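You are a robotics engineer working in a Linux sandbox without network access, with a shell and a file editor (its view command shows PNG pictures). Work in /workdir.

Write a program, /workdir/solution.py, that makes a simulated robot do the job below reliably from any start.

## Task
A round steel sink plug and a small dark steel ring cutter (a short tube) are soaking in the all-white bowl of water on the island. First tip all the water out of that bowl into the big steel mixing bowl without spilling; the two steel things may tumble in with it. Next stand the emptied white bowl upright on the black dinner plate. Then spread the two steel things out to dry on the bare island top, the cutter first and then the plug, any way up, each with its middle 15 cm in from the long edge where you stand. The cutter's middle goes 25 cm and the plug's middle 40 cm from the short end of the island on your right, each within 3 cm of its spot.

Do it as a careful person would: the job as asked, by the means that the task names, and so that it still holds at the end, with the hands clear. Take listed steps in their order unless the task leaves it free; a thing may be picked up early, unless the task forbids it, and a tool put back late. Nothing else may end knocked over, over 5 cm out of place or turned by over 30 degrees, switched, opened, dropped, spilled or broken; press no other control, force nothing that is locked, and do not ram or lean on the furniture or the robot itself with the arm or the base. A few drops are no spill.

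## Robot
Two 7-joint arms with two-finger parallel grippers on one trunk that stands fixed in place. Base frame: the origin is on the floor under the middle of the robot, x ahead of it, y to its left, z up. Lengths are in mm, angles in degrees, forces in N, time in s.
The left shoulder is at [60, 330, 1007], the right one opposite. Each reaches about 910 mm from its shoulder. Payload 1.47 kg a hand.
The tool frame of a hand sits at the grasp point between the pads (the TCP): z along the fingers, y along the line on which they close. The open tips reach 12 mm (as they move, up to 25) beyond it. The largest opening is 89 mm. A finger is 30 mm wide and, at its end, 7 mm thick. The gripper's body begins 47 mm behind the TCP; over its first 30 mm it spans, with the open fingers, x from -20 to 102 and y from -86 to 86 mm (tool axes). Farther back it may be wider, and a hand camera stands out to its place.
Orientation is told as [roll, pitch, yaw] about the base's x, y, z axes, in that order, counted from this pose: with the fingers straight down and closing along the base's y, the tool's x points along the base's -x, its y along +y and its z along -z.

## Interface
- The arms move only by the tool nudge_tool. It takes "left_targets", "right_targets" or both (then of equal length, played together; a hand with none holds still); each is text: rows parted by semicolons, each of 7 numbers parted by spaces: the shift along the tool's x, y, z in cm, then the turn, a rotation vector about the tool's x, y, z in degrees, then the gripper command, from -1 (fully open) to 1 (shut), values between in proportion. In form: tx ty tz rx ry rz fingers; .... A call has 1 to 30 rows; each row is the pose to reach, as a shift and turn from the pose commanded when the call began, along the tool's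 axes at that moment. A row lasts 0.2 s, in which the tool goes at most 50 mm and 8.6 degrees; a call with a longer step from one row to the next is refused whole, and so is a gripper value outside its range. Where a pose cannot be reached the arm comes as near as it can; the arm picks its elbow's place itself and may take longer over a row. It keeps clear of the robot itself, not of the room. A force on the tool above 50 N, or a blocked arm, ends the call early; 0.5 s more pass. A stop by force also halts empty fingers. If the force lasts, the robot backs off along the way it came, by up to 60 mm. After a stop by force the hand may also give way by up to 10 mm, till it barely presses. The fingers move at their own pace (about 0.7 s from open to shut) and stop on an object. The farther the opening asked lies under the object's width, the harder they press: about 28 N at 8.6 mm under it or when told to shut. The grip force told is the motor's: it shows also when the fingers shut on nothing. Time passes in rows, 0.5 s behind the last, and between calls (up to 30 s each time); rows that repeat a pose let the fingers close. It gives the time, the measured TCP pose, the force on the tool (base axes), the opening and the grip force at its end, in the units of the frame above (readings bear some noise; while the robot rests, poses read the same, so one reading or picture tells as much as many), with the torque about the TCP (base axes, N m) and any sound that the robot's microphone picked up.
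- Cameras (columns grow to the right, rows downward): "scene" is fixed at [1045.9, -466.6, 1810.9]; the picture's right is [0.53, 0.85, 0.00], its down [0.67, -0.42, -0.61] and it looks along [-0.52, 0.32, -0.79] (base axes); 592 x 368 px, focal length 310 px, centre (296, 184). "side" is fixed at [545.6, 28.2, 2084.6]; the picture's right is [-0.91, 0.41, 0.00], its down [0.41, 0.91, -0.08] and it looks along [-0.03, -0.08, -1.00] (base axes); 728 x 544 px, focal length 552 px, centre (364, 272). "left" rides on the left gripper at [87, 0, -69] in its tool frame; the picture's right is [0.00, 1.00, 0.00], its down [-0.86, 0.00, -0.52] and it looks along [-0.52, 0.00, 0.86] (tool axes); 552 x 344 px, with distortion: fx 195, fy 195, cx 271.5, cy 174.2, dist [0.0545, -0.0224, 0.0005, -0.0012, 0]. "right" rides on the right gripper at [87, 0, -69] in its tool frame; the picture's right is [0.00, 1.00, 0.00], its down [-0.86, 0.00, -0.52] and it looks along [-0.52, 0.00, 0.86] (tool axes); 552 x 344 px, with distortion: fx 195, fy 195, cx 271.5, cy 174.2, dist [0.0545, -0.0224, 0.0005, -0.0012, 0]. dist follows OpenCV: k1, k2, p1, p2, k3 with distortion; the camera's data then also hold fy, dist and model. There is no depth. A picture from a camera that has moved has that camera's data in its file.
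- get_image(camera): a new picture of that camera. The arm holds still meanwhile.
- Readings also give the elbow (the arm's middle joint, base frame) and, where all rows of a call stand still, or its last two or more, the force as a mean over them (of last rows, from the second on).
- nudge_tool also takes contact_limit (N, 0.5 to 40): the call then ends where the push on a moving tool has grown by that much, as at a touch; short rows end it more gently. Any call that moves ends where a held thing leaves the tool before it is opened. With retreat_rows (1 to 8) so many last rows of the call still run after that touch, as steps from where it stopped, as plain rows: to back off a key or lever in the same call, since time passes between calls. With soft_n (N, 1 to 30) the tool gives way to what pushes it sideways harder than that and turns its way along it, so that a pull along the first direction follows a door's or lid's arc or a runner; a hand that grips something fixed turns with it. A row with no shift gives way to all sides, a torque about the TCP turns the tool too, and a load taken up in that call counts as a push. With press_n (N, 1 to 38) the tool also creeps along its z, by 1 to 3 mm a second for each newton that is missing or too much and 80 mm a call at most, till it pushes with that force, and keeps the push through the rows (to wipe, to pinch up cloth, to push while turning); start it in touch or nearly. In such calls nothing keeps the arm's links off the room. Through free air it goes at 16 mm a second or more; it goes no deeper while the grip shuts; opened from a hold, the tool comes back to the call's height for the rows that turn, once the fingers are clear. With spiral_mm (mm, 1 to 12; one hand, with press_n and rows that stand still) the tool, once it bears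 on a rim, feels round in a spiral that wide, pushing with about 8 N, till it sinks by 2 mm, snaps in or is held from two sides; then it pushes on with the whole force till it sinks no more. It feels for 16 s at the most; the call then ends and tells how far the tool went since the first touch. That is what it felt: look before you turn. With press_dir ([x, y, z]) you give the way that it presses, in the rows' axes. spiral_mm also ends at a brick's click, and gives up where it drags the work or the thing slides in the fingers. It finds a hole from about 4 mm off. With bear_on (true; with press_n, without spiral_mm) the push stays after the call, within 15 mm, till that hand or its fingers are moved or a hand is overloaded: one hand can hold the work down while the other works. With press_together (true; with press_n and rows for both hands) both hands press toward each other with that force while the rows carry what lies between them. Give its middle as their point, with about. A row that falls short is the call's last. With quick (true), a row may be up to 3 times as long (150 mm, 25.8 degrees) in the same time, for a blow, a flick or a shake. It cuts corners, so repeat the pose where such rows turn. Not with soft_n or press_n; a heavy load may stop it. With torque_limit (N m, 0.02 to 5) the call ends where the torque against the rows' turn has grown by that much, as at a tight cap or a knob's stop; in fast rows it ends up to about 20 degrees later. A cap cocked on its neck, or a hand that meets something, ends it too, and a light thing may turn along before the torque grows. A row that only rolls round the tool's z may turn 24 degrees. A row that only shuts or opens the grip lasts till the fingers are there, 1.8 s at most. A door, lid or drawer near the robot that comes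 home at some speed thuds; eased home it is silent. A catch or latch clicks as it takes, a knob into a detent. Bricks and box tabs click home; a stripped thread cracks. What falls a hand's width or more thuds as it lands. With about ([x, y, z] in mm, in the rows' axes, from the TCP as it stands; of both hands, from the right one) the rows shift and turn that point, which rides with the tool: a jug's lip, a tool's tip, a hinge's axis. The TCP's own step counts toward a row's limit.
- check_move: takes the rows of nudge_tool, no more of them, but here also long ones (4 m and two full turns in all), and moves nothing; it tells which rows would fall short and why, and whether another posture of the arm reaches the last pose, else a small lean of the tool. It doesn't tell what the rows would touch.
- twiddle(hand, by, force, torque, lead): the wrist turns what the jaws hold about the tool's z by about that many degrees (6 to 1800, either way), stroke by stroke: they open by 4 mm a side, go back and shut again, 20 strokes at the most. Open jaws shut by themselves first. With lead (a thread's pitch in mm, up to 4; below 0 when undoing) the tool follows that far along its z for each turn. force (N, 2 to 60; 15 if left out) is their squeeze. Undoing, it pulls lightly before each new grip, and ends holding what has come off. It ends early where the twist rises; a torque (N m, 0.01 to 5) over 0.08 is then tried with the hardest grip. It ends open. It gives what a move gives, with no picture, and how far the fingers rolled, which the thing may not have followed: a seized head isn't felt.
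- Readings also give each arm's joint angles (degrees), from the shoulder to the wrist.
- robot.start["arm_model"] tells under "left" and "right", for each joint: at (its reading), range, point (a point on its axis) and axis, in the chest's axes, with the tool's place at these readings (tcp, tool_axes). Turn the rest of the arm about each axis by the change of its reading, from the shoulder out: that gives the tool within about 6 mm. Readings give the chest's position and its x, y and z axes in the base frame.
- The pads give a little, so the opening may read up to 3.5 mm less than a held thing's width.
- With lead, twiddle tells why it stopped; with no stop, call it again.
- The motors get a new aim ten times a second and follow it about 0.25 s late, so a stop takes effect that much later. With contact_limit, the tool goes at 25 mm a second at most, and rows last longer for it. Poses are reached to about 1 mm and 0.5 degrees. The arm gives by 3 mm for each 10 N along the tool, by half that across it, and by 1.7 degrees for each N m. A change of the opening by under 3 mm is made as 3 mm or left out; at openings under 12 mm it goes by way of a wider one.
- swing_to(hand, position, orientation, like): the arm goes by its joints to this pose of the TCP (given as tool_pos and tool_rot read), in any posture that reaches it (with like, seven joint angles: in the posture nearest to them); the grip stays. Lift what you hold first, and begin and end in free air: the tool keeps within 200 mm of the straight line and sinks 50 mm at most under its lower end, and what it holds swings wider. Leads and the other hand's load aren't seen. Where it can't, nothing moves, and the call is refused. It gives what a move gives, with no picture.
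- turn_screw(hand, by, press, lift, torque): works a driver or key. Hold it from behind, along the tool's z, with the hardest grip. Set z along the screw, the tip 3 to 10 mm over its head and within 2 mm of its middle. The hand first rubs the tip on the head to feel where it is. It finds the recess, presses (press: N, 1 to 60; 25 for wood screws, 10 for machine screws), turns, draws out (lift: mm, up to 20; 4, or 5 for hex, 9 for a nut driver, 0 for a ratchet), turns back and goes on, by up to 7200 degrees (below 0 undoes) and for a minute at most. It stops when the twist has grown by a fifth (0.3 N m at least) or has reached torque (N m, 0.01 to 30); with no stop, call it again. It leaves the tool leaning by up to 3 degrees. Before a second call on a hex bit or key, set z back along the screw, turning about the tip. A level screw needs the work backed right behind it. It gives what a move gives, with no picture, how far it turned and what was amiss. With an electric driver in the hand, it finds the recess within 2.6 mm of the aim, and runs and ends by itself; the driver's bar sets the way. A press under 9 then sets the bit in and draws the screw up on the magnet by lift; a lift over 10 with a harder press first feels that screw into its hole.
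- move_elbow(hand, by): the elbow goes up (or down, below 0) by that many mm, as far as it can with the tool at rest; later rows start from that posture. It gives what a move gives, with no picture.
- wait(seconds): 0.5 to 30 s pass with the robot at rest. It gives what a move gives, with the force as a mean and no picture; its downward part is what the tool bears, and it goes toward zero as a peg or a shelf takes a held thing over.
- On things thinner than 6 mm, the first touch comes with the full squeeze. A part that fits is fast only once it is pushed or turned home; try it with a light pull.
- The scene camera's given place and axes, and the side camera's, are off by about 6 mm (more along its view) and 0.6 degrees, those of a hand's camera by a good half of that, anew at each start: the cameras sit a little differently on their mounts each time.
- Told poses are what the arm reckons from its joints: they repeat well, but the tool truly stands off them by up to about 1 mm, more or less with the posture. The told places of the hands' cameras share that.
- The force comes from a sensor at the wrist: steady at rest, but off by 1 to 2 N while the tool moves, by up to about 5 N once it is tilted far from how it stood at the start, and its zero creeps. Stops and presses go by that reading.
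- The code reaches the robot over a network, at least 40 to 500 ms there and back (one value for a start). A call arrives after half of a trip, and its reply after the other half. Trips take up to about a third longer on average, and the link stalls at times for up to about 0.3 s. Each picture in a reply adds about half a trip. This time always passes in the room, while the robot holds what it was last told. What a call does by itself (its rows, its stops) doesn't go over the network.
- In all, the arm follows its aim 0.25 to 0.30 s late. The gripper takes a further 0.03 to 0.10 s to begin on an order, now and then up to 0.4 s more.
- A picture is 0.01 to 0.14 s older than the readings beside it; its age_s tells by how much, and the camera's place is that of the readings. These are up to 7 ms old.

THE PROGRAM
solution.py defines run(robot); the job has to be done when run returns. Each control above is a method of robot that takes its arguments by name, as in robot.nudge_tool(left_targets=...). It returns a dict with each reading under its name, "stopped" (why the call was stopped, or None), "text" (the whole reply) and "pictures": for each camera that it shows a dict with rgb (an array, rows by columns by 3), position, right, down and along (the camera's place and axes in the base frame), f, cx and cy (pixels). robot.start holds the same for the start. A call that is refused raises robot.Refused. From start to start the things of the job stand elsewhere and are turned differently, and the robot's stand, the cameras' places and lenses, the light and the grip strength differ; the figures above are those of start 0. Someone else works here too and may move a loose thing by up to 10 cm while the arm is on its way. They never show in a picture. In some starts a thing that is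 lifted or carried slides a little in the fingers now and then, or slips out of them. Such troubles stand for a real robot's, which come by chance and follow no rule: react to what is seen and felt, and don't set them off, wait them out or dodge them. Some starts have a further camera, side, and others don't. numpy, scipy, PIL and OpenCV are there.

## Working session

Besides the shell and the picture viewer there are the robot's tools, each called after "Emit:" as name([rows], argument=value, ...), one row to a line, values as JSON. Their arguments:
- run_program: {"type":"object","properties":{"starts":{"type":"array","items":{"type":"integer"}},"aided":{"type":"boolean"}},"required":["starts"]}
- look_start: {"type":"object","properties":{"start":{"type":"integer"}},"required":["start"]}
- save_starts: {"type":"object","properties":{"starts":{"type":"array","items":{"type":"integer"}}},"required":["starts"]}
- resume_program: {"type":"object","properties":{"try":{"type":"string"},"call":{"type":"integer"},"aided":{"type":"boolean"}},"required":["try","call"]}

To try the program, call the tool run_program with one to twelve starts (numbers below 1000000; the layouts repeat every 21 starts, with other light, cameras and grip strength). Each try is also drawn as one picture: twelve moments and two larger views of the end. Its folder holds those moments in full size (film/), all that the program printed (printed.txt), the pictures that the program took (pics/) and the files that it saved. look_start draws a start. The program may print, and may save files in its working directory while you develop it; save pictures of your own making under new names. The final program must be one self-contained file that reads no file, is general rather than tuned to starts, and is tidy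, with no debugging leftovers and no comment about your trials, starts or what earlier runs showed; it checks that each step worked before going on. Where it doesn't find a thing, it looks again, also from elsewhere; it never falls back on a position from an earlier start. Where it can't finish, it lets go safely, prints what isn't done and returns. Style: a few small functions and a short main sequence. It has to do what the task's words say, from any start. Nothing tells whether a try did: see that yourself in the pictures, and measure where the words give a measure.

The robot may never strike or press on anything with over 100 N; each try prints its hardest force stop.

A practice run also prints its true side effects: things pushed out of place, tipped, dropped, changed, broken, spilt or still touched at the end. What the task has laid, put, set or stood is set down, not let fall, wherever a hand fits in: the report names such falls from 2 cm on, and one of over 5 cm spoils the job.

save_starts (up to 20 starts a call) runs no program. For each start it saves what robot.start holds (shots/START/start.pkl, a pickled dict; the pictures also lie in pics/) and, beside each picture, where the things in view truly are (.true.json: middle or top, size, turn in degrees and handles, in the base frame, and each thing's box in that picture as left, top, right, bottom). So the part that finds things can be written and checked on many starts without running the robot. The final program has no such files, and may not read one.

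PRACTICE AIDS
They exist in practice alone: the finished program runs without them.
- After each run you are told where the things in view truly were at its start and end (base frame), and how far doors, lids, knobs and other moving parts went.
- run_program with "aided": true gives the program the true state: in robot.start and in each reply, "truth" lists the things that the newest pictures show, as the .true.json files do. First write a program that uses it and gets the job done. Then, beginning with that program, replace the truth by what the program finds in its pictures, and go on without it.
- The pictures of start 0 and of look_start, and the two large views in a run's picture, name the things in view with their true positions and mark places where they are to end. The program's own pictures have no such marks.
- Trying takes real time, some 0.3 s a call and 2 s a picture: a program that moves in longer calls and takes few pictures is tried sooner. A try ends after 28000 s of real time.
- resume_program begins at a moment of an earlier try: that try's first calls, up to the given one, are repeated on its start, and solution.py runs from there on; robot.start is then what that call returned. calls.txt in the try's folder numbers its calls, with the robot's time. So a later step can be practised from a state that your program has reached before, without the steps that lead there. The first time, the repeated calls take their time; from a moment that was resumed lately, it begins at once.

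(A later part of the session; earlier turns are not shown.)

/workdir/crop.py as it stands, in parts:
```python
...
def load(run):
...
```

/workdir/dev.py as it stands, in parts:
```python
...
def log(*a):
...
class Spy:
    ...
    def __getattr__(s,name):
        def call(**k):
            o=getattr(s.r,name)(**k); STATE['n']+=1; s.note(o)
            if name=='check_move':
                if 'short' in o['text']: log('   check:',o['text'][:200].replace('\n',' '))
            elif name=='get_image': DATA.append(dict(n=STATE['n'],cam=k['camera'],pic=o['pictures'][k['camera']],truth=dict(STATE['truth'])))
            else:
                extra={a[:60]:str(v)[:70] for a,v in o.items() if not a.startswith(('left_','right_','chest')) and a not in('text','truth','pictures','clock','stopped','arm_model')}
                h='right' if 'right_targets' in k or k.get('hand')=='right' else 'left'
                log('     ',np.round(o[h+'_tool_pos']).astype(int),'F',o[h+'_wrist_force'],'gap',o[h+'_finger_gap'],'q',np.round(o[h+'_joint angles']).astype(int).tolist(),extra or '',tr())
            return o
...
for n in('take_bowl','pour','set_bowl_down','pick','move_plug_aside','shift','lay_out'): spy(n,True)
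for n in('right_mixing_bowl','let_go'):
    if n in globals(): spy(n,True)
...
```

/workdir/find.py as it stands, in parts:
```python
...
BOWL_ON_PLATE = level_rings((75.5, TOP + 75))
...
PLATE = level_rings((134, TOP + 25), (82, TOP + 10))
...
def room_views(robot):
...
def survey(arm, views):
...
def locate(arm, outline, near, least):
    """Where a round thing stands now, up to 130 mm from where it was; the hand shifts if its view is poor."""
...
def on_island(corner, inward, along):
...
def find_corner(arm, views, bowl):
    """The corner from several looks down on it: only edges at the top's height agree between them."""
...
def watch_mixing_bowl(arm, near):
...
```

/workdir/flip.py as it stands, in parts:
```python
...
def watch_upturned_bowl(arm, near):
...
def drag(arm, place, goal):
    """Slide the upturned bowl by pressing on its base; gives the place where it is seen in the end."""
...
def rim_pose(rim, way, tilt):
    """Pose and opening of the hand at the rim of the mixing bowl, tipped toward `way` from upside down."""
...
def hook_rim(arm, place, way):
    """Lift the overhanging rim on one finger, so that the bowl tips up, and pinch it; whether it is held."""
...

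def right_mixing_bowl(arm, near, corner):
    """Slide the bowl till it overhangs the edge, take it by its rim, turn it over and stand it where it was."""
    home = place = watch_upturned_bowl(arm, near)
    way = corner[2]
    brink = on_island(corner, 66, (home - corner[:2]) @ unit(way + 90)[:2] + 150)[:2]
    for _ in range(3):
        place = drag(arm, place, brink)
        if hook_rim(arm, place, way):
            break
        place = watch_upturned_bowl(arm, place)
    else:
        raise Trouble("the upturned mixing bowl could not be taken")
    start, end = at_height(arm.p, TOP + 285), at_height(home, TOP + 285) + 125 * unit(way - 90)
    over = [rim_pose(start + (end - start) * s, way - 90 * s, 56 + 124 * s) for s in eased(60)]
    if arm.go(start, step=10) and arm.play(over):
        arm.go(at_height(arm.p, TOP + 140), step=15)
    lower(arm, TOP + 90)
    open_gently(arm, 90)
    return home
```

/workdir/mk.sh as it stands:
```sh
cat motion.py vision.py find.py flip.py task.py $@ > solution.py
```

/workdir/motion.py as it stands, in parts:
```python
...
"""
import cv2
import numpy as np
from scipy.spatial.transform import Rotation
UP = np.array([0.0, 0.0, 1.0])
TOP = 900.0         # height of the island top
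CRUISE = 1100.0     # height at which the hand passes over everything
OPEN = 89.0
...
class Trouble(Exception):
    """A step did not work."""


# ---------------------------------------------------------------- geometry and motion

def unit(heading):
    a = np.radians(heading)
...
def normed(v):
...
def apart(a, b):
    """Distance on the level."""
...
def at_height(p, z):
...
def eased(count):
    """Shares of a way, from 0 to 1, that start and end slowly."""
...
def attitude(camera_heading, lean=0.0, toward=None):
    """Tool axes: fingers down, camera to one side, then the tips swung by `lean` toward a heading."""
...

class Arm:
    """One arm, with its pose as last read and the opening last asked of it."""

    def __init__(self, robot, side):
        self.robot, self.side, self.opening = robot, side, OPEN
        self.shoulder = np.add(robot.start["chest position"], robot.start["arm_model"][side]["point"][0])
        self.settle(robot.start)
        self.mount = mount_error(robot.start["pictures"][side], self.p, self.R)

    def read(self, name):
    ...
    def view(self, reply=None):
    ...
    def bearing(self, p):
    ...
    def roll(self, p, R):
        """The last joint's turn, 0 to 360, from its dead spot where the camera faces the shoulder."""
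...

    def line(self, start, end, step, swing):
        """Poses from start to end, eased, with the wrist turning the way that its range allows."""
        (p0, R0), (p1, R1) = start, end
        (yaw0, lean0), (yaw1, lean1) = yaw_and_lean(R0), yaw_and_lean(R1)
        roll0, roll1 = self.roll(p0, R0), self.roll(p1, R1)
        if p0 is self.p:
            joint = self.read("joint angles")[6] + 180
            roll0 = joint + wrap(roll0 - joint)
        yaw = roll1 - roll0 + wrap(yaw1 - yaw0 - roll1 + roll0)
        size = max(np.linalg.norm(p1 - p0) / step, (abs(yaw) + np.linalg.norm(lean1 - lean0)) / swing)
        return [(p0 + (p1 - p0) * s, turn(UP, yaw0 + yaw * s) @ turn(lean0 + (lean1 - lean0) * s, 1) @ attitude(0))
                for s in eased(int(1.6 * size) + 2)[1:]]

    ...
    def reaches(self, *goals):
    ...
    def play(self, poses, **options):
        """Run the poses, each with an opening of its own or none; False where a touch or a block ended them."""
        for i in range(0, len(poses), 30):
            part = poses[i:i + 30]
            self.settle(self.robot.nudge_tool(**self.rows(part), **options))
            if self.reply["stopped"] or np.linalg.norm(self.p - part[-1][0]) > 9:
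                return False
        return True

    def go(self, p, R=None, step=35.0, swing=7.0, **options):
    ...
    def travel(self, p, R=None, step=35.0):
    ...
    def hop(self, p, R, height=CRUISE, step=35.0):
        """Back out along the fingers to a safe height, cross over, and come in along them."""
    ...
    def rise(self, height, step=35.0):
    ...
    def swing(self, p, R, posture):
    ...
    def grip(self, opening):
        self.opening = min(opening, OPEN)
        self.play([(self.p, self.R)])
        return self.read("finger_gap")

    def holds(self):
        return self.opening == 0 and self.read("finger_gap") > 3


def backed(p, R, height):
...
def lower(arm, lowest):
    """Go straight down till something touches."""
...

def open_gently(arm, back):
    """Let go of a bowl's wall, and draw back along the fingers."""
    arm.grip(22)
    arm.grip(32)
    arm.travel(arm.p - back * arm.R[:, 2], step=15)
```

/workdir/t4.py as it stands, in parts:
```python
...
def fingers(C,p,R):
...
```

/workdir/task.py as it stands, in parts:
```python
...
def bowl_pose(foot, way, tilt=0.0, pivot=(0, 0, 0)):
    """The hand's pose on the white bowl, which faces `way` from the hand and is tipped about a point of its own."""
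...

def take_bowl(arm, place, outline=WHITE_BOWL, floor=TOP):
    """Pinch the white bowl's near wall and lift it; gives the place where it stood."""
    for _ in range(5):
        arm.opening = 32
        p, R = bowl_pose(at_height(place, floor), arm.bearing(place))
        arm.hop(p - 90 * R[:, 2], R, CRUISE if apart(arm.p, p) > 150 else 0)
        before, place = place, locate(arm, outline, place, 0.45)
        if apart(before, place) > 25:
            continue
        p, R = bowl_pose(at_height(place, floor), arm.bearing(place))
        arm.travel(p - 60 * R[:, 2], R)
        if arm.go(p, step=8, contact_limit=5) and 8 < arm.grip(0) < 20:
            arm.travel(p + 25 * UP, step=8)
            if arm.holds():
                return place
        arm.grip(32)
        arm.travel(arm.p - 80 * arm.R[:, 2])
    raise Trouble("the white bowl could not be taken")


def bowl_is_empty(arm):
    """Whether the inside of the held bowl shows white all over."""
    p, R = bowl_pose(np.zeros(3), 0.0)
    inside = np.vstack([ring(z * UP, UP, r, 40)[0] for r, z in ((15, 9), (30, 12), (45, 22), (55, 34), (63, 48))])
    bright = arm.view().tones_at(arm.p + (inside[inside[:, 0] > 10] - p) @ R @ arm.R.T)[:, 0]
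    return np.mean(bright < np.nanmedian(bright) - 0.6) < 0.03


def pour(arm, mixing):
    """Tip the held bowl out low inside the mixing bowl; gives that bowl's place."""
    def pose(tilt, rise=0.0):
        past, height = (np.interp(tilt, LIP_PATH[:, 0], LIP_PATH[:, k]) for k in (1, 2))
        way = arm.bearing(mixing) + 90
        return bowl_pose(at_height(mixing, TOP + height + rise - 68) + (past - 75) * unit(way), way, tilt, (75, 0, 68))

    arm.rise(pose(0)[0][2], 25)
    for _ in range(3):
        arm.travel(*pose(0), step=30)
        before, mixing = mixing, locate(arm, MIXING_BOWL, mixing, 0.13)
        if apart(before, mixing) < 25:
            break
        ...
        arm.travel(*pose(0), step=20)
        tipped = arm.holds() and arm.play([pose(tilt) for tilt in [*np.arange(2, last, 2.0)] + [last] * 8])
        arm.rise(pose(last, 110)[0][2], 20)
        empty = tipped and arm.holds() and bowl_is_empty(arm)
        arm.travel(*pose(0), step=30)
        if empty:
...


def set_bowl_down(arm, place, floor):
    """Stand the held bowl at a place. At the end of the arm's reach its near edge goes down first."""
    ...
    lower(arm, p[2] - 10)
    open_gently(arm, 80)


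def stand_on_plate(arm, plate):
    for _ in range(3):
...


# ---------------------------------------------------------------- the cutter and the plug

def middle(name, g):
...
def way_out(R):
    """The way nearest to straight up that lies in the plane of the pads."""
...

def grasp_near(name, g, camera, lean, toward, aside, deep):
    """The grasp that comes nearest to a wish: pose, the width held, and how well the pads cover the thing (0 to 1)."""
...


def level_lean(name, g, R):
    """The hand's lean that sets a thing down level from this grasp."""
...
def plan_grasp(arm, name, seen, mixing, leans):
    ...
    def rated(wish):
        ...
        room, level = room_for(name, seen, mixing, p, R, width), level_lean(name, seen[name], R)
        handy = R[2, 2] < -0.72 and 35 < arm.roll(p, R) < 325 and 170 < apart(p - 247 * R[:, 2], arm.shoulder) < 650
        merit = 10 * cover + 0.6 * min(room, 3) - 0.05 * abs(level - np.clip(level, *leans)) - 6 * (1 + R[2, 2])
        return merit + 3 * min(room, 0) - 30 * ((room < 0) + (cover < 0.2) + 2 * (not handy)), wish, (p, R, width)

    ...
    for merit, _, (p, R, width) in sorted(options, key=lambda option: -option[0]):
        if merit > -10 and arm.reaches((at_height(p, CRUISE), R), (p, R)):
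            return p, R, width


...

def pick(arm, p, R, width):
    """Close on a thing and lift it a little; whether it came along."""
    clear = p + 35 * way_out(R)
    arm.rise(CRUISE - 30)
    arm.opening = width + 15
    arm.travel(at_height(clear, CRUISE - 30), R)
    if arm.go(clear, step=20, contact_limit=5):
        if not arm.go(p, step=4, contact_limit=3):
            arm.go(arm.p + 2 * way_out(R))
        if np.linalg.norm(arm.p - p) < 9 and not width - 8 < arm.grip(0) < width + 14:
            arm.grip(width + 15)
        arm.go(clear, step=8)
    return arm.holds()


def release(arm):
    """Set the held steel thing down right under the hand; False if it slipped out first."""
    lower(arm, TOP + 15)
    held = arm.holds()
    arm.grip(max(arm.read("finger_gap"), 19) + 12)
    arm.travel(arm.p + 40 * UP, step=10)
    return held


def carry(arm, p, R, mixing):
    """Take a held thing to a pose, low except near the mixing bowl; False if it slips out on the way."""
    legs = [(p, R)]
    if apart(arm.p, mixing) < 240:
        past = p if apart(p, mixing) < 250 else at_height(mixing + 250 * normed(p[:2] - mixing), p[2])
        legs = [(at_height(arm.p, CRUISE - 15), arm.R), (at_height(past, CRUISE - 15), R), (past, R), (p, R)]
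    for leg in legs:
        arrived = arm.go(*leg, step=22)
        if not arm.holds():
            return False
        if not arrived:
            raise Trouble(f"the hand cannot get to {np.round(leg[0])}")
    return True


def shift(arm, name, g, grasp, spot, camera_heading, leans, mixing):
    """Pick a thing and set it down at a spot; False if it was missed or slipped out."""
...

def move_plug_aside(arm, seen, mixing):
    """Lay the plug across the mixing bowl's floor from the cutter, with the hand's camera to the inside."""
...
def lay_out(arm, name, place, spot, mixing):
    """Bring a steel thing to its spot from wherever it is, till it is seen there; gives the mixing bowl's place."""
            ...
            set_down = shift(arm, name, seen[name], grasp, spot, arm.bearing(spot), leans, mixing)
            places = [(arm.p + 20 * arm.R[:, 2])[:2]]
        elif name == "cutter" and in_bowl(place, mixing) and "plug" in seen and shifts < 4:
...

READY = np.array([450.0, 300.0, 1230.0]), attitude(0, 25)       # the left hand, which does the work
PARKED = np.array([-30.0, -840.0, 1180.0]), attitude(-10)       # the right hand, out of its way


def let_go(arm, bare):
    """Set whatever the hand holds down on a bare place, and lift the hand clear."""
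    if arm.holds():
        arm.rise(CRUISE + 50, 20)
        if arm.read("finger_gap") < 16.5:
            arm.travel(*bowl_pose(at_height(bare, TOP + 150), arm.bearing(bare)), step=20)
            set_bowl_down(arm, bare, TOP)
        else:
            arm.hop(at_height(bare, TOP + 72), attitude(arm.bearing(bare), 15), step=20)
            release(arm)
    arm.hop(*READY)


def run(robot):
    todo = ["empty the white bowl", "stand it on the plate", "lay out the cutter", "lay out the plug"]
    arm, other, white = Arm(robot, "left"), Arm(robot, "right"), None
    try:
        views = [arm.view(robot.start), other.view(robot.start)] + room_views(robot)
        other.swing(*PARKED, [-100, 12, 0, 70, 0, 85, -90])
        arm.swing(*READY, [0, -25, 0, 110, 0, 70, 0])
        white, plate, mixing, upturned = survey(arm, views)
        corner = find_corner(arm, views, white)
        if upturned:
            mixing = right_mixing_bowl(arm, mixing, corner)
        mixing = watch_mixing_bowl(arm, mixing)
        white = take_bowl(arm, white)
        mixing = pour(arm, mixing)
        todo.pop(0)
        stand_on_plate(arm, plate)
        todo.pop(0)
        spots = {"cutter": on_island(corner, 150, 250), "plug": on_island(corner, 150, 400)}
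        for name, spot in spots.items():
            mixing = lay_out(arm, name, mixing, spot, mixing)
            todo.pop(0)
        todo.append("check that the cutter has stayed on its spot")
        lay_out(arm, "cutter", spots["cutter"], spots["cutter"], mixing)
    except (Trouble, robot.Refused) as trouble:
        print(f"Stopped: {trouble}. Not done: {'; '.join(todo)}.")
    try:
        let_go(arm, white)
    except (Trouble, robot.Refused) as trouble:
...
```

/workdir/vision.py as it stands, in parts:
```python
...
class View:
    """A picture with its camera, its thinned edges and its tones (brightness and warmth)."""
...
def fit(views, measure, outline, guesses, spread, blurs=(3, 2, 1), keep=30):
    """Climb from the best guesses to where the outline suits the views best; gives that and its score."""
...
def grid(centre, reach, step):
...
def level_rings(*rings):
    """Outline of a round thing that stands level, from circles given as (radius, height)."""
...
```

```bash
cd /workdir && python3 - <<'EOF'
import glob,re,numpy as np
for d in sorted(glob.glob('runs/01[48]_*')+glob.glob('runs/021_*')):
    qs=[eval(m) for m in re.findall(r' q (\[[^\]]*\])',open(d+'/log.txt').read())][1:]
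    q=np.array(qs)
    print(d[5:],' '.join('%d..%d'%(a,b) for a,b in zip(q.min(0),q.max(0))))
EOF
python3 lg.py 021_start18 0 200 m | cut -c1-110 | grep -v "check" | head -150
```

```text
014_start12 3..62 -62..44 -66..21 32..169 -15..57 29..111 -93..23
014_start13 -33..40 -47..44 -26..39 56..150 -21..77 29..124 -98..107
014_start14 -9..46 -38..45 -30..10 59..149 -21..83 20..125 -91..60
014_start15 -35..68 -32..45 -59..7 59..132 -31..86 30..120 -101..89
014_start16 -14..37 -38..43 -34..31 57..145 -21..82 29..125 -91..141
014_start7 -27..43 -53..36 -46..21 66..153 -26..75 19..125 -89..87
014_start8 -27..59 -32..45 -51..8 58..138 -24..85 30..124 -150..100
014_start9 -25..70 -45..36 -50..15 66..148 -39..83 10..124 -89..127
018_start12 0..68 -51..42 -65..21 43..160 -25..57 29..111 -116..93
018_start32 -22..175 -85..46 -112..2 46..150 -68..95 20..129 -102..46
021_start0 -14..56 -39..48 -31..24 52..145 -34..81 27..125 -90..100
021_start17 -18..70 -55..43 -43..18 56..151 -40..78 24..125 -116..107
021_start18 -2..45 -46..36 -35..7 60..149 -21..78 4..124 -115..67
021_start19 2..62 -45..43 -33..10 56..151 -22..78 15..124 -91..23
021_start20 -35..50 -47..42 -38..27 55..148 -38..79 18..125 -90..131
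021_start22 -9..36 -32..46 -25..25 58..140 -21..84 30..123 -91..146
021_start23 -12..36 -35..43 -30..21 57..142 -22..83 7..124 -91..116
021_start53 -22..175 -78..49 -155..2 45..148 -46..94 26..131 -102..142
3 [ -30 -840 1179] F [-0.1, 0.3, -0.4] gap 88.8 q [-96, 14, -5, 64, 1, 102, -91] W[560,70,934]/0 M[489,327,962
4 [ 450 301 1230] F [-0.1, -0.4, -0.1] gap 88.8 q [4, -31, 1, 111, -2, 75, 5]
4 < spot_dishes ([561.4 66.1] [779. -4.8] [490.2 324.8] False)
4 < spot_corner [ 328.2 -363.6 -0.2]
6 [ 439 11 1208] F [0.0, -0.1, -0.1] gap 88.8 q [43, -13, -16, 105, 38, 69, -72]
9 [ 571 72 1208] F [0.1, 0.0, 0.2] gap 88.8 q [32, 11, -27, 77, 50, 88, -84]
10 < spot_corner [ 329.9 -363.7 -0. ]
10 < find_corner [ 332.7 -361.1 0.1]
12 [ 474 324 1109] F [0.1, 0.0, 0.1] gap 88.8 q [7, -32, -5, 132, -3, 55, 2]
15 < locate [490.5 328.8]
17 [ 448 136 1101] F [0.0, -0.2, -0.1] gap 31.6 q [37, -26, -8, 127, -6, 57, -81]
18 [ 447 127 1100] F [-0.2, 0.1, -0.2] gap 31.6 q [38, -26, -9, 128, -5, 55, -86]
20 [ 472 113 1033] F [0.1, 0.2, 0.3] gap 31.6 q [38, -19, -10, 133, -5, 43, -86]
23 < locate [560.9 69.7]
25 [ 481 111 1005] F [-0.2, -0.3, 0.2] gap 31.6 q [38, -16, -10, 135, -5, 38, -86]
26 [502 100 950] F [0.0, -0.1, 0.4] gap 31.6 q [38, -7, -11, 136, -3, 28, -88]
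27 [502 100 950] F [-1.3, 0.2, 0.4] gap 13.5 q [38, -7, -11, 136, -3, 28, -88] W[563,68,934]/1 C[563,46,930]/1
29 [502 101 976] F [-0.1, -0.1, -4.5] gap 13.5 q [38, -9, -11, 134, -3, 33, -88] W[563,69,961]/1 C[564,47,957]
29 < take_bowl [560.9 69.7]
31 [ 501 101 1107] F [0.0, 0.2, -4.1] gap 13.5 q [38, -14, -9, 117, -3, 55, -88] W[562,70,1092]/1 C[563,48,108
33 [ 492 242 1106] F [-0.1, -0.1, -4.3] gap 14.0 q [19, -2, 4, 97, -21, 93, 23] W[492,311,1090]/1 C[512,321,10
36 < locate [490.6 328.9] C[511,321,1086]/1
38 [ 490 242 1108] F [0.0, 0.0, -4.2] gap 14.0 q [19, -2, 5, 97, -21, 94, 24] W[490,311,1093]/1 C[510,322,1089
39 [ 490 258 1065] F [0.2, -0.2, -4.1] gap 13.5 q [9, -8, -17, 115, 35, 80, -16] W[489,279,998]/60 C[491,293,9
40 [ 490 324 1092] F [-0.1, -0.2, -3.6] gap 13.2 q [-2, 16, -35, 111, 74, 123, -43] W[489,282,1034]/111 C[506,
41 [ 490 324 1093] F [0.1, -0.2, -3.5] gap 13.2 q [-1, 16, -35, 111, 74, 123, -42] W[489,283,1034]/111
43 [ 491 324 1204] F [0.4, -0.3, -3.8] gap 13.2 q [-2, 8, -34, 104, 78, 124, -26] W[489,283,1144]/111
44 < bowl_is_empty True
46 [ 490 243 1107] F [-0.5, 0.5, -2.8] gap 13.2 q [21, -2, 2, 97, -21, 94, 23] W[489,313,1091]/1
48 [ 619 69 1089] F [0.0, 0.1, -3.0] gap 13.2 q [20, 9, 6, 94, -1, 54, -89] W[683,41,1074]/1
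51 < locate [784.2 4. ]
51 > set_bowl_down (. [784.2 4. ] 906.00)
53 [723 31 982] F [0.0, -0.3, -3.1] gap 13.2 q [23, 35, 2, 74, -2, 48, -89] W[950,-240,934]/0
54 [723 32 957] F [0.2, -0.2, -0.9] gap 13.2 q [22, 36, 2, 77, -2, 44, -89] TOUCH15
55 [723 32 957] F [0.0, -0.5, 0.1] gap 21.9 q [22, 36, 3, 76, -2, 44, -89]
56 [723 32 957] F [0.3, -0.3, 0.2] gap 32.1 q [22, 36, 3, 76, -2, 44, -89]
58 [ 695 44 1031] F [0.2, -0.3, -0.4] gap 32.1 q [22, 27, 3, 79, -2, 51, -89]
61 < locate [789. 3.8]
61 > lay_out (. cutter [490.6 328.9] [ 482.4 -110.9 900. ] [490.6 328.9])
63 [ 695 44 1099] F [0.5, -0.2, 0.3] gap 88.8 q [22, 28, 4, 66, -2, 63, -89]
65 [ 481 318 1111] F [0.2, 0.0, 0.2] gap 88.8 q [9, -30, -6, 130, -4, 56, 1] W[788,4,940]/0
66 [ 474 330 1111] F [0.3, -0.1, 0.5] gap 88.8 q [8, -32, -6, 132, -5, 55, 4]
69 < locate [490.3 328.8]
71 [ 419 329 1080] F [0.4, -0.2, 0.3] gap 88.8 q [7, -44, -5, 144, -5, 55, 4]
73 [ 444 330 1025] F [0.0, -0.5, 0.5] gap 88.8 q [7, -38, -6, 149, -6, 44, 4]
75 [ 463 371 1026] F [-0.1, -0.4, 0.2] gap 88.8 q [6, -33, -12, 146, -6, 42, -2]
77 [ 464 286 1026] F [0.1, -0.2, 0.2] gap 88.8 q [8, -32, 0, 146, -5, 42, 11]
78 < spot_steel {plug:[479.51 320.94 928.5 -0.25 -0.58 -0.77] cutter:[507.66 367.07 914.4 0.4 0.92 0. ]}
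78 < covered False
79 < plan_grasp ([504.5 360. 931.6] R(y-113 l1) 20)
81 [ 463 286 1070] F [0.1, -0.3, 0.4] gap 88.8 q [8, -34, 0, 139, -5, 49, 10]
83 [ 505 359 1070] F [0.3, -0.5, 0.2] gap 35.6 q [27, -8, -29, 108, -4, 79, -113]
84 [ 504 360 1070] F [0.1, -0.2, 0.0] gap 35.6 q [27, -8, -29, 107, -4, 79, -114]
85 [505 360 966] F [0.0, -0.2, 0.1] gap 35.6 q [26, -5, -29, 122, -4, 62, -114]
86 [505 360 932] F [0.3, -0.5, 0.2] gap 35.6 q [26, -3, -29, 126, -2, 57, -115]
87 [505 360 932] F [0.0, -0.3, 0.3] gap 19.2 q [26, -3, -29, 126, -2, 56, -115] C[507,365,914]/90
88 [504 360 967] F [0.4, -0.3, 0.1] gap 19.2 q [26, -5, -29, 122, -3, 62, -115] C[507,365,949]/90
88 < pick True
89 [ 504 360 1084] F [0.2, -0.3, -0.1] gap 19.2 q [26, -8, -27, 105, -4, 82, -114] C[506,365,1067]/90
90 [ 488 79 1085] F [0.2, -0.3, 0.2] gap 19.2 q [35, 2, -5, 96, 1, 80, -16] C[485,82,1069]/87
91 [489 78 968] F [0.0, -0.1, 0.5] gap 19.2 q [35, 4, -5, 113, 1, 61, -17] C[486,82,952]/87
92 [ 487 -116 968] F [-0.2, -0.2, -0.1] gap 19.2 q [44, 28, 2, 80, -1, 70, 1] C[484,-112,952]/87
93 [ 487 -115 927] F [-0.1, -0.6, 0.6] gap 19.2 q [44, 29, 2, 85, -1, 64, 1] TOUCH22 C[484,-112,911]/87
94 [ 487 -115 926] F [-0.2, -0.3, 0.3] gap 31.6 q [44, 29, 2, 85, -1, 64, 1] C[484,-112,910]/90
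96 [ 487 -115 966] F [0.0, -0.2, 0.0] gap 31.6 q [44, 28, 3, 81, -1, 70, 1]
98 [ 483 -112 1080] F [-0.2, -0.2, 0.2] gap 88.3 q [44, 29, 3, 60, -2, 89, 1]
100 [ 454 -80 1080] F [0.0, -0.3, 0.4] gap 88.3 q [43, -1, 4, 109, 0, 48, 0]
102 [ 459 -85 1066] F [0.1, -0.5, 0.0] gap 88.3 q [42, 0, 4, 109, 0, 45, 0]
104 [ 503 -71 1065] F [0.2, -0.2, 0.1] gap 88.3 q [40, 5, 2, 104, 2, 46, -6]
106 [ 441 -128 1066] F [0.4, -0.5, 0.1] gap 88.3 q [45, 4, 6, 104, -3, 46, 6]
107 < spot_steel {cutter:[ 485.94 -111.03 910. -0.7 0.72 0. ]}
107 < lay_out [490.3 328.8]
107 > lay_out (. plug [490.3 328.8] [482.3 39.1 900. ] [490.3 328.8])
109 [ 442 -128 1100] F [-0.1, -0.2, 0.2] gap 88.3 q [45, 4, 6, 100, -2, 52, 6]
111 [ 473 329 1111] F [-0.1, -0.4, 0.3] gap 88.3 q [22, -34, -16, 132, -14, 56, 11]
114 < locate [490.5 329.1]
116 [ 418 329 1080] F [-0.3, -0.1, 0.1] gap 88.3 q [19, -46, -14, 144, -15, 57, 13]
118 [ 444 329 1026] F [-0.3, -0.2, 0.2] gap 88.3 q [19, -39, -17, 149, -16, 45, 13]
120 [ 464 371 1026] F [-0.1, -0.1, 0.2] gap 88.3 q [18, -35, -23, 145, -16, 44, 6]
122 [ 464 286 1025] F [-0.4, -0.3, 0.2] gap 88.3 q [22, -33, -13, 146, -16, 43, 19]
123 < spot_steel {plug:[479.85 320.42 927.93 -0.28 -0.56 -0.78]}
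124 < plan_grasp ([477.8 315.6 935.7] R(y66 l4) 68)
126 [ 464 287 1071] F [-0.3, -0.3, 0.1] gap 88.3 q [22, -34, -12, 139, -15, 50, 17]
128 [ 479 316 1070] F [-0.1, -0.3, 0.3] gap 82.4 q [10, -9, -9, 109, 2, 83, 66]
129 [478 315 970] F [0.0, -0.2, 0.3] gap 82.4 q [10, -7, -9, 124, 2, 66, 66]
130 [478 315 937] F [-0.4, 0.0, 0.3] gap 82.4 q [10, -6, -9, 128, 2, 61, 66]
131 [478 315 937] F [-0.7, -0.1, 2.8] gap 66.7 q [10, -6, -9, 128, 2, 61, 66] G[477,312,921]/140
132 [479 315 969] F [-0.1, -0.6, 0.1] gap 66.7 q [9, -7, -8, 124, 2, 66, 66] G[477,313,953]/140
132 < pick True
133 [ 479 316 1085] F [-0.2, -0.4, -0.3] gap 66.7 q [9, -9, -8, 107, 2, 85, 67] G[477,313,1069]/140
134 [ 476 82 1085] F [-0.2, 0.0, -0.1] gap 66.7 q [39, -23, -8, 134, -2, 34, -2] G[483,77,1071]/178
135 [ 477 79 1086] F [-0.2, -0.1, -0.5] gap 66.7 q [39, -23, -8, 134, -2, 34, -2] G[483,75,1071]/179
136 [477 80 968] F [-0.2, 0.2, -0.3] gap 66.7 q [40, -14, -10, 147, 1, 12, -6] G[483,75,954]/179
137 [475 44 968] F [0.1, 0.1, -0.5] gap 66.7 q [39, -11, -4, 144, -2, 12, 2] G[482,39,954]/179
138 [475 43 928] F [0.0, -0.1, 0.7] gap 66.7 q [38, -5, -4, 146, -3, 4, 2] TOUCH22 G[482,39,914]/179
139 [475 44 928] F [-0.4, -0.3, 0.2] gap 78.3 q [38, -6, -4, 146, -3, 4, 2] G[482,39,913]/180
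141 [475 44 968] F [-0.3, -0.1, 0.3] gap 78.3 q [38, -11, -4, 144, -3, 12, 2]
143 [ 411 88 1080] F [-0.2, -0.2, -0.2] gap 88.8 q [37, -35, -2, 144, -3, 36, 2]
145 [ 444 65 1080] F [0.0, -0.3, 0.5] gap 88.8 q [38, -21, -3, 128, -2, 48, 1]
147 [ 449 61 1066] F [-0.3, -0.2, 0.2] gap 88.8 q [38, -20, -3, 129, -1, 45, 1]
149 [ 490 85 1065] F [-0.4, -0.3, 0.4] gap 88.8 q [37, -15, -7, 126, 1, 45, -6]
151 [ 441 15 1066] F [-0.1, -0.1, 0.2] gap 88.8 q [39, -15, 2, 126, -3, 45, 7]
152 < spot_steel {plug:[483.86 40.89 924.43 -0. -0.16 -0.99] cutter:[ 486.06 -110.72 910. -0.69 0.72 0. ]}
152 < lay_out [490.5 329.1]
152 > lay_out (. cutter [ 482.4 -110.9 900. ] [ 482.4 -110.9 900. ] [490.5 329.1])
154 [ 436 19 1080] F [0.2, -0.2, 0.3] gap 88.8 q [39, -17, 2, 125, -2, 47, 7]
156 [ 448 -76 1079] F [-0.2, -0.1, -0.2] gap 88.8 q [42, -3, 4, 111, 0, 47, 0]
158 [ 453 -80 1066] F [-0.3, -0.2, 0.3] gap 88.8 q [42, -1, 4, 111, 0, 45, 0]
160 [ 498 -65 1065] F [-0.1, 0.1, 0.1] gap 88.8 q [39, 3, 2, 106, 3, 46, -6]
162 [ 436 -125 1066] F [-0.1, 0.0, 0.4] gap 88.8 q [44, 3, 7, 106, -4, 46, 7]
163 < spot_steel {cutter:[ 485.78 -111.08 910. -0.7 0.72 0. ]}
163 < lay_out [490.5 329.1]
163 > let_go (. [560.9 69.7])
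165 [ 425 -113 1100] F [0.1, -0.3, 0.1] gap 88.8 q [44, 0, 7, 105, -3, 51, 6]
167 [ 450 300 1230] F [0.1, -0.5, 0.3] gap 88.8 q [26, -32, -13, 111, -13, 76, 14]
167 < let_go None
167 END
```

```bash
cd /workdir && mkdir -p old1 && cp motion.py vision.py find.py flip.py task.py old1/ && python3 - <<'EOF'
m=open('motion.py').read()
def rep(s,a,b):
    assert s.count(a)==1,(s.count(a),a)
    return s.replace(a,b)
m=rep(m,'''    """A step did not work."""
''','''    """A step did not work."""


class Slipped(Trouble):
    """The held thing has left the fingers."""
''')
m=rep(m,'''    """One arm, with its pose as last read and the opening last asked of it."""''','''    """One arm, with its pose as last read, the opening last asked of it and whether it holds something."""''')
m=rep(m,"self.robot, self.side, self.opening = robot, side, OPEN","self.robot, self.side, self.opening, self.holds = robot, side, OPEN, False")
m=rep(m,'''            if self.reply["stopped"] or np''','''            if self.holds and self.read("finger_gap") < 3:
                self.holds = False
                raise Slipped("the held thing slipped out")
            if self.reply["stopped"] or np''')
m=rep(m,'''        self.opening = min(opening, OPEN)
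        self.play([(self.p, self.R)])
        return self.read("finger_gap")

    def holds(self):
        return self.opening == 0 and self.read("finger_gap") > 3
''','''        self.opening, self.holds = min(opening, OPEN), False
        self.play([(self.p, self.R)])
        self.holds = opening == 0 and self.read("finger_gap") > 3
        return self.read("finger_gap")

    def ahead(self, distance):
        """The place under a point that far beyond the fingers."""
        return (self.p + distance * self.R[:, 2])[:2]
''')
m=rep(m,'''def open_gently(arm, back):
    """Let go of a bowl's wall, and draw back along the fingers."""
    arm.grip(22)
    arm.grip(32)
    arm.travel(arm.p - back * arm.R[:, 2], step=15)''','''def leave_bowl(arm):
    """Let go of a bowl's wall gently, and draw back along the fingers."""
    arm.grip(22)
    arm.grip(32)
    arm.travel(arm.p - 80 * arm.R[:, 2], step=15)


def go_home(arm):
    """Take the empty hand up to its ready pose, and the arm to a posture with room in all joints."""
    if arm.p[2] < READY[0][2] - 5:
        arm.go(backed(arm.p, arm.R, CRUISE))
        arm.go(*READY)
    arm.swing(*READY, [0, -25, 0, 110, 0, 70, 0])''')
m=rep(m,'''class Arm:''','''READY = np.array([450.0, 300.0, 1230.0]), attitude(0, 25)       # the left hand, which does the work
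PARKED = np.array([-30.0, -840.0, 1180.0]), attitude(-10)       # the right hand, out of its way


class Arm:''')
open('motion.py','w').write(m)

t=open('task.py').read()
a=t.index('def take_bowl'); b=t.index('def bowl_is_empty')
t=t[:a]+'''def take_bowl(arm, place, floor=TOP):
    """Pinch the white bowl's near wall and lift it."""
    for _ in range(5):
        arm.opening = 32
        p, R = bowl_pose(at_height(place, floor), arm.bearing(place))
        arm.hop(p - 90 * R[:, 2], R, CRUISE if apart(arm.p, p) > 150 else 0)
        before, place = place, locate(arm, level_rings((75.5, floor + 69)), place, 0.45)
        if apart(before, place) > 25:
            continue
        p, R = bowl_pose(at_height(place, floor), arm.bearing(place))
        arm.travel(p - 60 * R[:, 2], R)
        if arm.go(p, step=8, contact_limit=5) and 8 < arm.grip(0) < 20:
            return arm.travel(p + 25 * UP, step=8)
        leave_bowl(arm)
    raise Trouble("the white bowl could not be taken")


'''+t[b:]
t=rep(t,'''        tipped = arm.holds() and arm.play(''','''        tipped = arm.play(''')
t=rep(t,"tipped and arm.holds() and bowl_is_empty(arm)","tipped and bowl_is_empty(arm)")
t=rep(t,'''def set_bowl_down(''','''def empty_white_bowl(arm, white, mixing):
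    for _ in range(4):
        try:
            take_bowl(arm, white)
            return pour(arm, mixing)
        except Slipped:
            white = arm.ahead(170)
    raise Trouble("the white bowl keeps slipping out")


def set_bowl_down(''')
t=rep(t,"    open_gently(arm, 80)\n","")
a=t.index('def stand_on_plate'); b=t.index('# ---------------------------------------------------------------- the cutter')
t=t[:a]+'''def watch_plate(arm, near):
    """Bring the held bowl up before the plate; gives the plate's place."""
    for _ in range(3):
        way = arm.bearing(near)
        arm.travel(*bowl_pose(at_height(near, TOP + 140) - 110 * unit(way), way), step=30)
        before, near = near, locate(arm, PLATE, near, 0.13)
        if apart(before, near) < 40:
            break
    return near


def stand_on_plate(arm, plate):
    bowl = None
    for _ in range(4):
        with suppress(Slipped):
            if bowl is not None:
                take_bowl(arm, bowl, TOP + 6 * (apart(bowl, plate) < 134))
            plate = watch_plate(arm, plate)
            set_bowl_down(arm, plate, TOP + 6)
        bowl = arm.ahead(170)
        leave_bowl(arm)
        bowl = locate(arm, BOWL_ON_PLATE, bowl, 0.45)
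        if apart(bowl, plate) < 45:
            return
    raise Trouble("the white bowl is not on the plate")


'''+t[b:]
t=rep(t,'''        handy = R[2, 2] < -0.72 and 35 < arm.roll(p, R) < 325 and 170 < apart(p - 247 * R[:, 2], arm.shoulder) < 650
''','''        handy = R[2, 2] < -0.72 and 35 < arm.roll(p, R) < 325 and arm.spans(over(p, R), R)
''')
t=rep(t,"arm.reaches((at_height(p, CRUISE), R), (p, R))","arm.reaches((over(p, R), R), (p, R))")
t=rep(t,'''def grasp_near(''','''def over(p, R):
    """Where the hand starts down to a grasp."""
    return at_height(p + 35 * way_out(R), CRUISE - 30)


def grasp_near(''')
a=t.index('def pick('); b=t.index('def move_plug_aside')
t=t[:a]+'''def pick(arm, p, R, width):
    """Close on a thing and lift it a little; whether it came along."""
    clear = p + 35 * way_out(R)
    arm.rise(CRUISE - 30)
    arm.opening = width + 15
    arm.travel(over(p, R), R)
    if arm.go(clear, step=20, contact_limit=5):
        if not arm.go(p, step=4, contact_limit=3):
            arm.go(arm.p + 2 * way_out(R))
        if np.linalg.norm(arm.p - p) < 9 and not width - 8 < arm.grip(0) < width + 14:
            arm.grip(width + 15)
        arm.go(clear, step=8)
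    return arm.holds


def carry(arm, p, R, mixing):
    """Take a held thing to a pose, low except near the mixing bowl."""
    if apart(arm.p, mixing) < 240:
        past = p if apart(p, mixing) < 250 else at_height(mixing + 250 * normed(p[:2] - mixing), p[2])
        arm.rise(CRUISE - 15, 22)
        arm.travel(at_height(past, CRUISE - 15), R, 22)
        arm.travel(past, R, 22)
    arm.travel(p, R, 22)


def release(arm):
    """Set the held steel thing down right under the hand."""
    lower(arm, TOP + 15)
    arm.grip(max(arm.read("finger_gap"), 19) + 12)
    arm.travel(arm.p + 40 * UP, step=10)


def shift(arm, name, g, grasp, spot, camera_heading, leans, mixing):
    """Pick a thing and set it down at a spot; False if it was missed or slipped out."""
    p, R, _ = grasp
    lay = attitude(camera_heading, np.clip(level_lean(name, g, R), *leans))
    with suppress(Slipped):
        if pick(arm, *grasp):
            carry(arm, at_height(spot - lay @ R.T @ (middle(name, g) - p), TOP + 68), lay, mixing)
            release(arm)
            return True
    return False


'''+t[b:]
t=rep(t,"places = [(arm.p + 20 * arm.R[:, 2])[:2]]","places = [arm.ahead(20)]")
a=t.index('READY = ')
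t=t[:a]+'''def let_go(arm, bare):
    """Set whatever the hand holds down on a bare place, and take the hand away."""
    with suppress(Slipped):
        if arm.holds and arm.read("finger_gap") < 16.5:
            arm.go(at_height(arm.p, CRUISE + 50), step=20)
            arm.travel(*bowl_pose(at_height(bare, TOP + 150), arm.bearing(bare)), step=20)
            set_bowl_down(arm, bare, TOP)
            leave_bowl(arm)
        elif arm.holds:
            arm.hop(at_height(bare, TOP + 72), attitude(arm.bearing(bare), 15), step=20)
            release(arm)
    go_home(arm)


def run(robot):
    todo = ["empty the white bowl", "stand it on the plate", "lay out the cutter", "lay out the plug"]
    arm, other, white = Arm(robot, "left"), Arm(robot, "right"), None
    try:
        views = [arm.view(robot.start), other.view(robot.start)] + room_views(robot)
        other.swing(*PARKED, [-100, 12, 0, 70, 0, 85, -90])
        go_home(arm)
        white, plate, mixing, upturned = survey(arm, views)
        corner = find_corner(arm, views, white)
        if upturned:
            mixing = right_mixing_bowl(arm, mixing, corner)
        mixing = empty_white_bowl(arm, white, watch_mixing_bowl(arm, mixing))
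        todo.pop(0)
        stand_on_plate(arm, plate)
        todo.pop(0)
        spots = {"cutter": on_island(corner, 150, 250), "plug": on_island(corner, 150, 400)}
        for name, spot in spots.items():
            mixing = lay_out(arm, name, mixing, spot, mixing)
            todo.pop(0)
        todo.append("check that the cutter has stayed on its spot")
        lay_out(arm, "cutter", spots["cutter"], spots["cutter"], mixing)
    except (Trouble, robot.Refused) as trouble:
        print(f"Stopped: {trouble}. Not done: {'; '.join(todo)}.")
    try:
        let_go(arm, white)
    except (Trouble, robot.Refused) as trouble:
        print(f"The hand is not clear: {trouble}.")
'''
open('task.py','w').write(t)

m=open('motion.py').read()
m=rep(m,'''    def line(self''','''    def spans(self, p, R):
        """Whether the wrist lies neither too near the shoulder nor too far from it."""
        wrist = p - 247 * R[:, 2] - self.shoulder
        return np.hypot(*wrist[:2]) > 170 and np.hypot(np.hypot(*wrist[:2]) - 76, wrist[2]) < 635

    def line(self''')
m=rep(m,'''import cv2
''','''from contextlib import suppress

import cv2
''')
open('motion.py','w').write(m)

f=open('flip.py').read()
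a=f.index('def right_mixing_bowl')
f=f[:a]+'''def turn_over(arm, home, way):
    """Turn the bowl that hangs by its rim upright, and stand it at a place."""
    start, end = at_height(arm.p, TOP + 285), at_height(home, TOP + 285) + 125 * unit(way - 90)
    arc = [rim_pose(start + (end - start) * s, way - 90 * s, 56 + 124 * s) for s in eased(60)]
    if arm.go(start, step=10) and arm.play(arc):
        arm.go(at_height(arm.p, TOP + 140), step=15)
    lower(arm, TOP + 90)
    leave_bowl(arm)


def slide_home(arm, place, home):
    """Where the upright bowl stands off its place, slide it there by its rim."""
    for _ in range(3):
        place = watch_mixing_bowl(arm, place)
        if apart(place, home) < 25:
            break
        way, arm.opening = arm.bearing(place) - 120, 34
        p, R, _ = rim_pose(at_height(place, TOP + 125) + 125 * unit(way), way, 180)
        arm.hop(p - 45 * R[:, 2], R)
        if arm.go(p, step=8, contact_limit=5) and arm.grip(0) > 3:
            with suppress(Slipped):
                arm.go(p + at_height(home - place, 0), step=8)
        leave_bowl(arm)
    return place


def right_mixing_bowl(arm, near, corner):
    """Slide the bowl till it overhangs the edge, take it by its rim, turn it over and stand it where it was."""
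    home = place = watch_upturned_bowl(arm, near)
    way = corner[2]
    brink = on_island(corner, 66, (home - corner[:2]) @ unit(way + 90)[:2] + 150)[:2]
    for _ in range(3):
        with suppress(Slipped):
            if hook_rim(arm, drag(arm, place, brink), way):
                turn_over(arm, home, way)
        go_home(arm)
        *_, place, upturned = survey(arm, [arm.view()] + room_views(arm.robot))
        if not upturned:
            return slide_home(arm, place, home)
        place = watch_upturned_bowl(arm, place)
    raise Trouble("the mixing bowl is still upside down")
'''
open('flip.py','w').write(f)
EOF
grep -n "holds" motion.py task.py flip.py; sh mk.sh dev.py; python3 -c "import solution"
```

```text
motion.py:82:    """One arm, with its pose as last read, the opening last asked of it and whether it holds something."""
motion.py:85:        self.robot, self.side, self.opening, self.holds = robot, side, OPEN, False
motion.py:147:            if self.holds and self.read("finger_gap") < 3:
motion.py:148:                self.holds = False
motion.py:179:        self.opening, self.holds = min(opening, OPEN), False
motion.py:181:        self.holds = opening == 0 and self.read("finger_gap") > 3
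task.py:223:    return arm.holds
task.py:297:    """Set whatever the hand holds down on a bare place, and take the hand away."""
task.py:299:        if arm.holds and arm.read("finger_gap") < 16.5:
task.py:304:        elif arm.holds:
```

```bash
cd /workdir && cat > t24.py <<'EOF'
import glob,pickle,re,sys,numpy as np
exec(open('motion.py').read()+open('vision.py').read()+open('find.py').read())
from multiprocessing import Pool
def one(d):
    L=open(d+'/log.txt').read().split('\n')
    i=[k for k,l in enumerate(L) if '> set_bowl_down' in l]
    if not i: return
    n0=int(L[i[0]].split()[0]); D=[x for x in pickle.load(open(d+'/data.pkl','rb')) if x['n']>n0]
    close=View(D[0]['pic']); room=[View(x['pic']) for x in D[1:3] if x['cam'] in('scene','side')]
    P=np.array(D[0]['truth']['dinner plate']['centre'][:2],float)
    out=d[5:]
    for o in (PLATE,level_rings((134,TOP+25))):
        rough,s0=fit([close]+room,View.edginess,o,grid(P+(30,-20),130,5),3,(3,2))
        place,s=fit([close],View.edginess,o,grid(rough,16,2),1,(2,1))
        out+=' | %s %.2f %s %.2f'%((rough-P).round(),s0,(place-P).round(),s)
    return out+' n=%d'%len(room)
for r in Pool(4).map(one,sorted(glob.glob('runs/01[248]_*')+glob.glob('runs/021_*'))): print(r)
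EOF
python3 t24.py; python3 - <<'EOF'
import pickle
print({tuple(round(v) for v in pickle.load(open(f'/workdir/shots/{s}/start.pkl','rb'))['left_tool_pos']) for s in range(40)})
EOF
```

```text
012_start10 | [-2. -8.] 0.53 [-1. -4.] 0.23 | [-3. -7.] 0.55 [-3. -4.] 0.35 n=2
012_start12 | [ 4. -2.] 0.60 [ 2. -1.] 0.24 | [ 3. -2.] 0.69 [ 2. -1.] 0.40 n=2
012_start2 | [ 6. -2.] 0.54 [ 7. -6.] 0.27 | [ 5. -2.] 0.68 [ 6. -4.] 0.33 n=2
012_start3 | [3. 1.] 0.54 [6. 2.] 0.28 | [5. 2.] 0.64 [6. 2.] 0.42 n=2
012_start6 | [ 1. -1.] 0.49 [3. 7.] 0.22 | [-0.  0.] 0.62 [1. 4.] 0.36 n=2
012_start7 | [ 3. -1.] 0.54 [-3. -0.] 0.22 | [-2. -1.] 0.59 [-4. -0.] 0.36 n=2
012_start8 | [2. 1.] 0.52 [ 4. -9.] 0.19 | [1. 5.] 0.61 [ 1. -2.] 0.26 n=2
012_start9 | [-1. -8.] 0.47 [ 2. -0.] 0.26 | [-0. -7.] 0.56 [ 2. -0.] 0.42 n=2
014_start12 | [ 3. -3.] 0.62 [ 2. -0.] 0.26 | [ 3. -2.] 0.69 [ 2. -0.] 0.40 n=2
014_start13 | [-9. -7.] 0.53 [-4.  1.] 0.26 | [-9. -7.] 0.59 [-4.  1.] 0.40 n=2
014_start14 | [-2. -2.] 0.61 [ 1. -1.] 0.25 | [-2. -2.] 0.70 [ 1. -1.] 0.35 n=2
014_start15 | [-4.  2.] 0.56 [6. 0.] 0.26 | [-3.  3.] 0.63 [6. 0.] 0.39 n=2
014_start16 | [3. 3.] 0.44 [5. 8.] 0.22 | [2. 5.] 0.53 [3. 1.] 0.31 n=2
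014_start7 | [ 3. -1.] 0.54 [-5. -1.] 0.26 | [-4. -2.] 0.59 [-5. -1.] 0.43 n=2
014_start8 | [2. 2.] 0.52 [ 4. -8.] 0.19 | [1. 5.] 0.61 [ 1. -9.] 0.26 n=2
014_start9 | [-1. -8.] 0.46 [ 2. -0.] 0.26 | [-1. -7.] 0.55 [ 2. -0.] 0.43 n=2
018_start12 | [ 3. -3.] 0.61 [ 3. -1.] 0.24 | [ 3. -2.] 0.70 [ 3. -1.] 0.40 n=2
018_start32 | [ 2. -3.] 0.51 [ 2. -3.] 0.24 | [1. 2.] 0.56 [-0. -4.] 0.39 n=2
021_start0 | [ 1. -5.] 0.63 [ 2. -3.] 0.22 | [ 1. -5.] 0.66 [ 1. -4.] 0.26 n=2
021_start17 | [-3. -7.] 0.56 [1. 2.] 0.24 | [-2. -6.] 0.65 [-0.  1.] 0.41 n=2
021_start18 | [ 1. -2.] 0.44 [2. 1.] 0.23 | [-0. -4.] 0.49 [-2. -3.] 0.34 n=2
021_start19 | [0. 3.] 0.50 [-2.  2.] 0.23 | [-2.  1.] 0.63 [-3.  2.] 0.37 n=2
021_start20 | [-10.  -1.] 0.42 [1. 3.] 0.20 | [-10.  -1.] 0.51 [-2. -2.] 0.32 n=2
021_start22 | [ 2. -7.] 0.57 [10. -4.] 0.22 | [ 1. -6.] 0.66 [ 9. -4.] 0.30 n=2
021_start23 | [ 1. -0.] 0.58 [-3.  1.] 0.24 | [-1.  1.] 0.73 [-0.  2.] 0.42 n=2
021_start53 | [ 2. -2.] 0.48 [-3.  7.] 0.22 | [ 2. -2.] 0.61 [ 2. -2.] 0.25 n=2
{(295, 125, 1276), (333, 206, 1276), (299, 115, 1276), (391, 15, 1276), (283, 150, 1276), (299, 114, 1298), (294, 127, 1276), (334, 205, 1276), (306, 98, 1276), (306, 96, 1276), (336, 203, 1276), (339, 196, 1276), (389, 47, 1276), (292, 133, 1297), (303, 105, 1276), (342, 192, 1276), (320, 225, 1276), (304, 102, 1276), (285, 147, 1277), (282, 367, 1296), (300, 114, 1276), (261, 184, 1332), (298, 119, 1312), (283, 151, 1298), (286, 145, 1276), (305, 97, 1276), (216, 237, 1339), (296, 123, 1276), (300, 114, 1309), (340, 195, 1276), (261, 186, 1328), (287, 142, 1276), (292, 132, 1276), (342, 191, 1276), (292, 134, 1318), (270, 173, 1319), (286, 145, 1275), (259, 189, 1317), (298, 118, 1276)}
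```

```bash
cd /workdir && python3 - <<'EOF'
import pickle
print([s for s in range(40) if 'side' not in pickle.load(open(f'/workdir/shots/{s}/start.pkl','rb'))['pictures']])
t=open('task.py').read()
a='''        bowl = locate(arm, BOWL_ON_PLATE, bowl, 0.45)
'''
assert a in t
t=t.replace(a,'''        bowl, plate = locate(arm, BOWL_ON_PLATE, bowl, 0.45), locate(arm, PLATE, plate, 0.13)
''')
open('task.py','w').write(t)
d=open('dev.py').read()
d=d.replace("for n in('right_mixing_bowl','let_go'):","for n in('right_mixing_bowl','let_go','hook_rim','turn_over','slide_home','drag'):")
open('dev.py','w').write(d)
EOF
sh mk.sh dev.py
```

```text
[]
```

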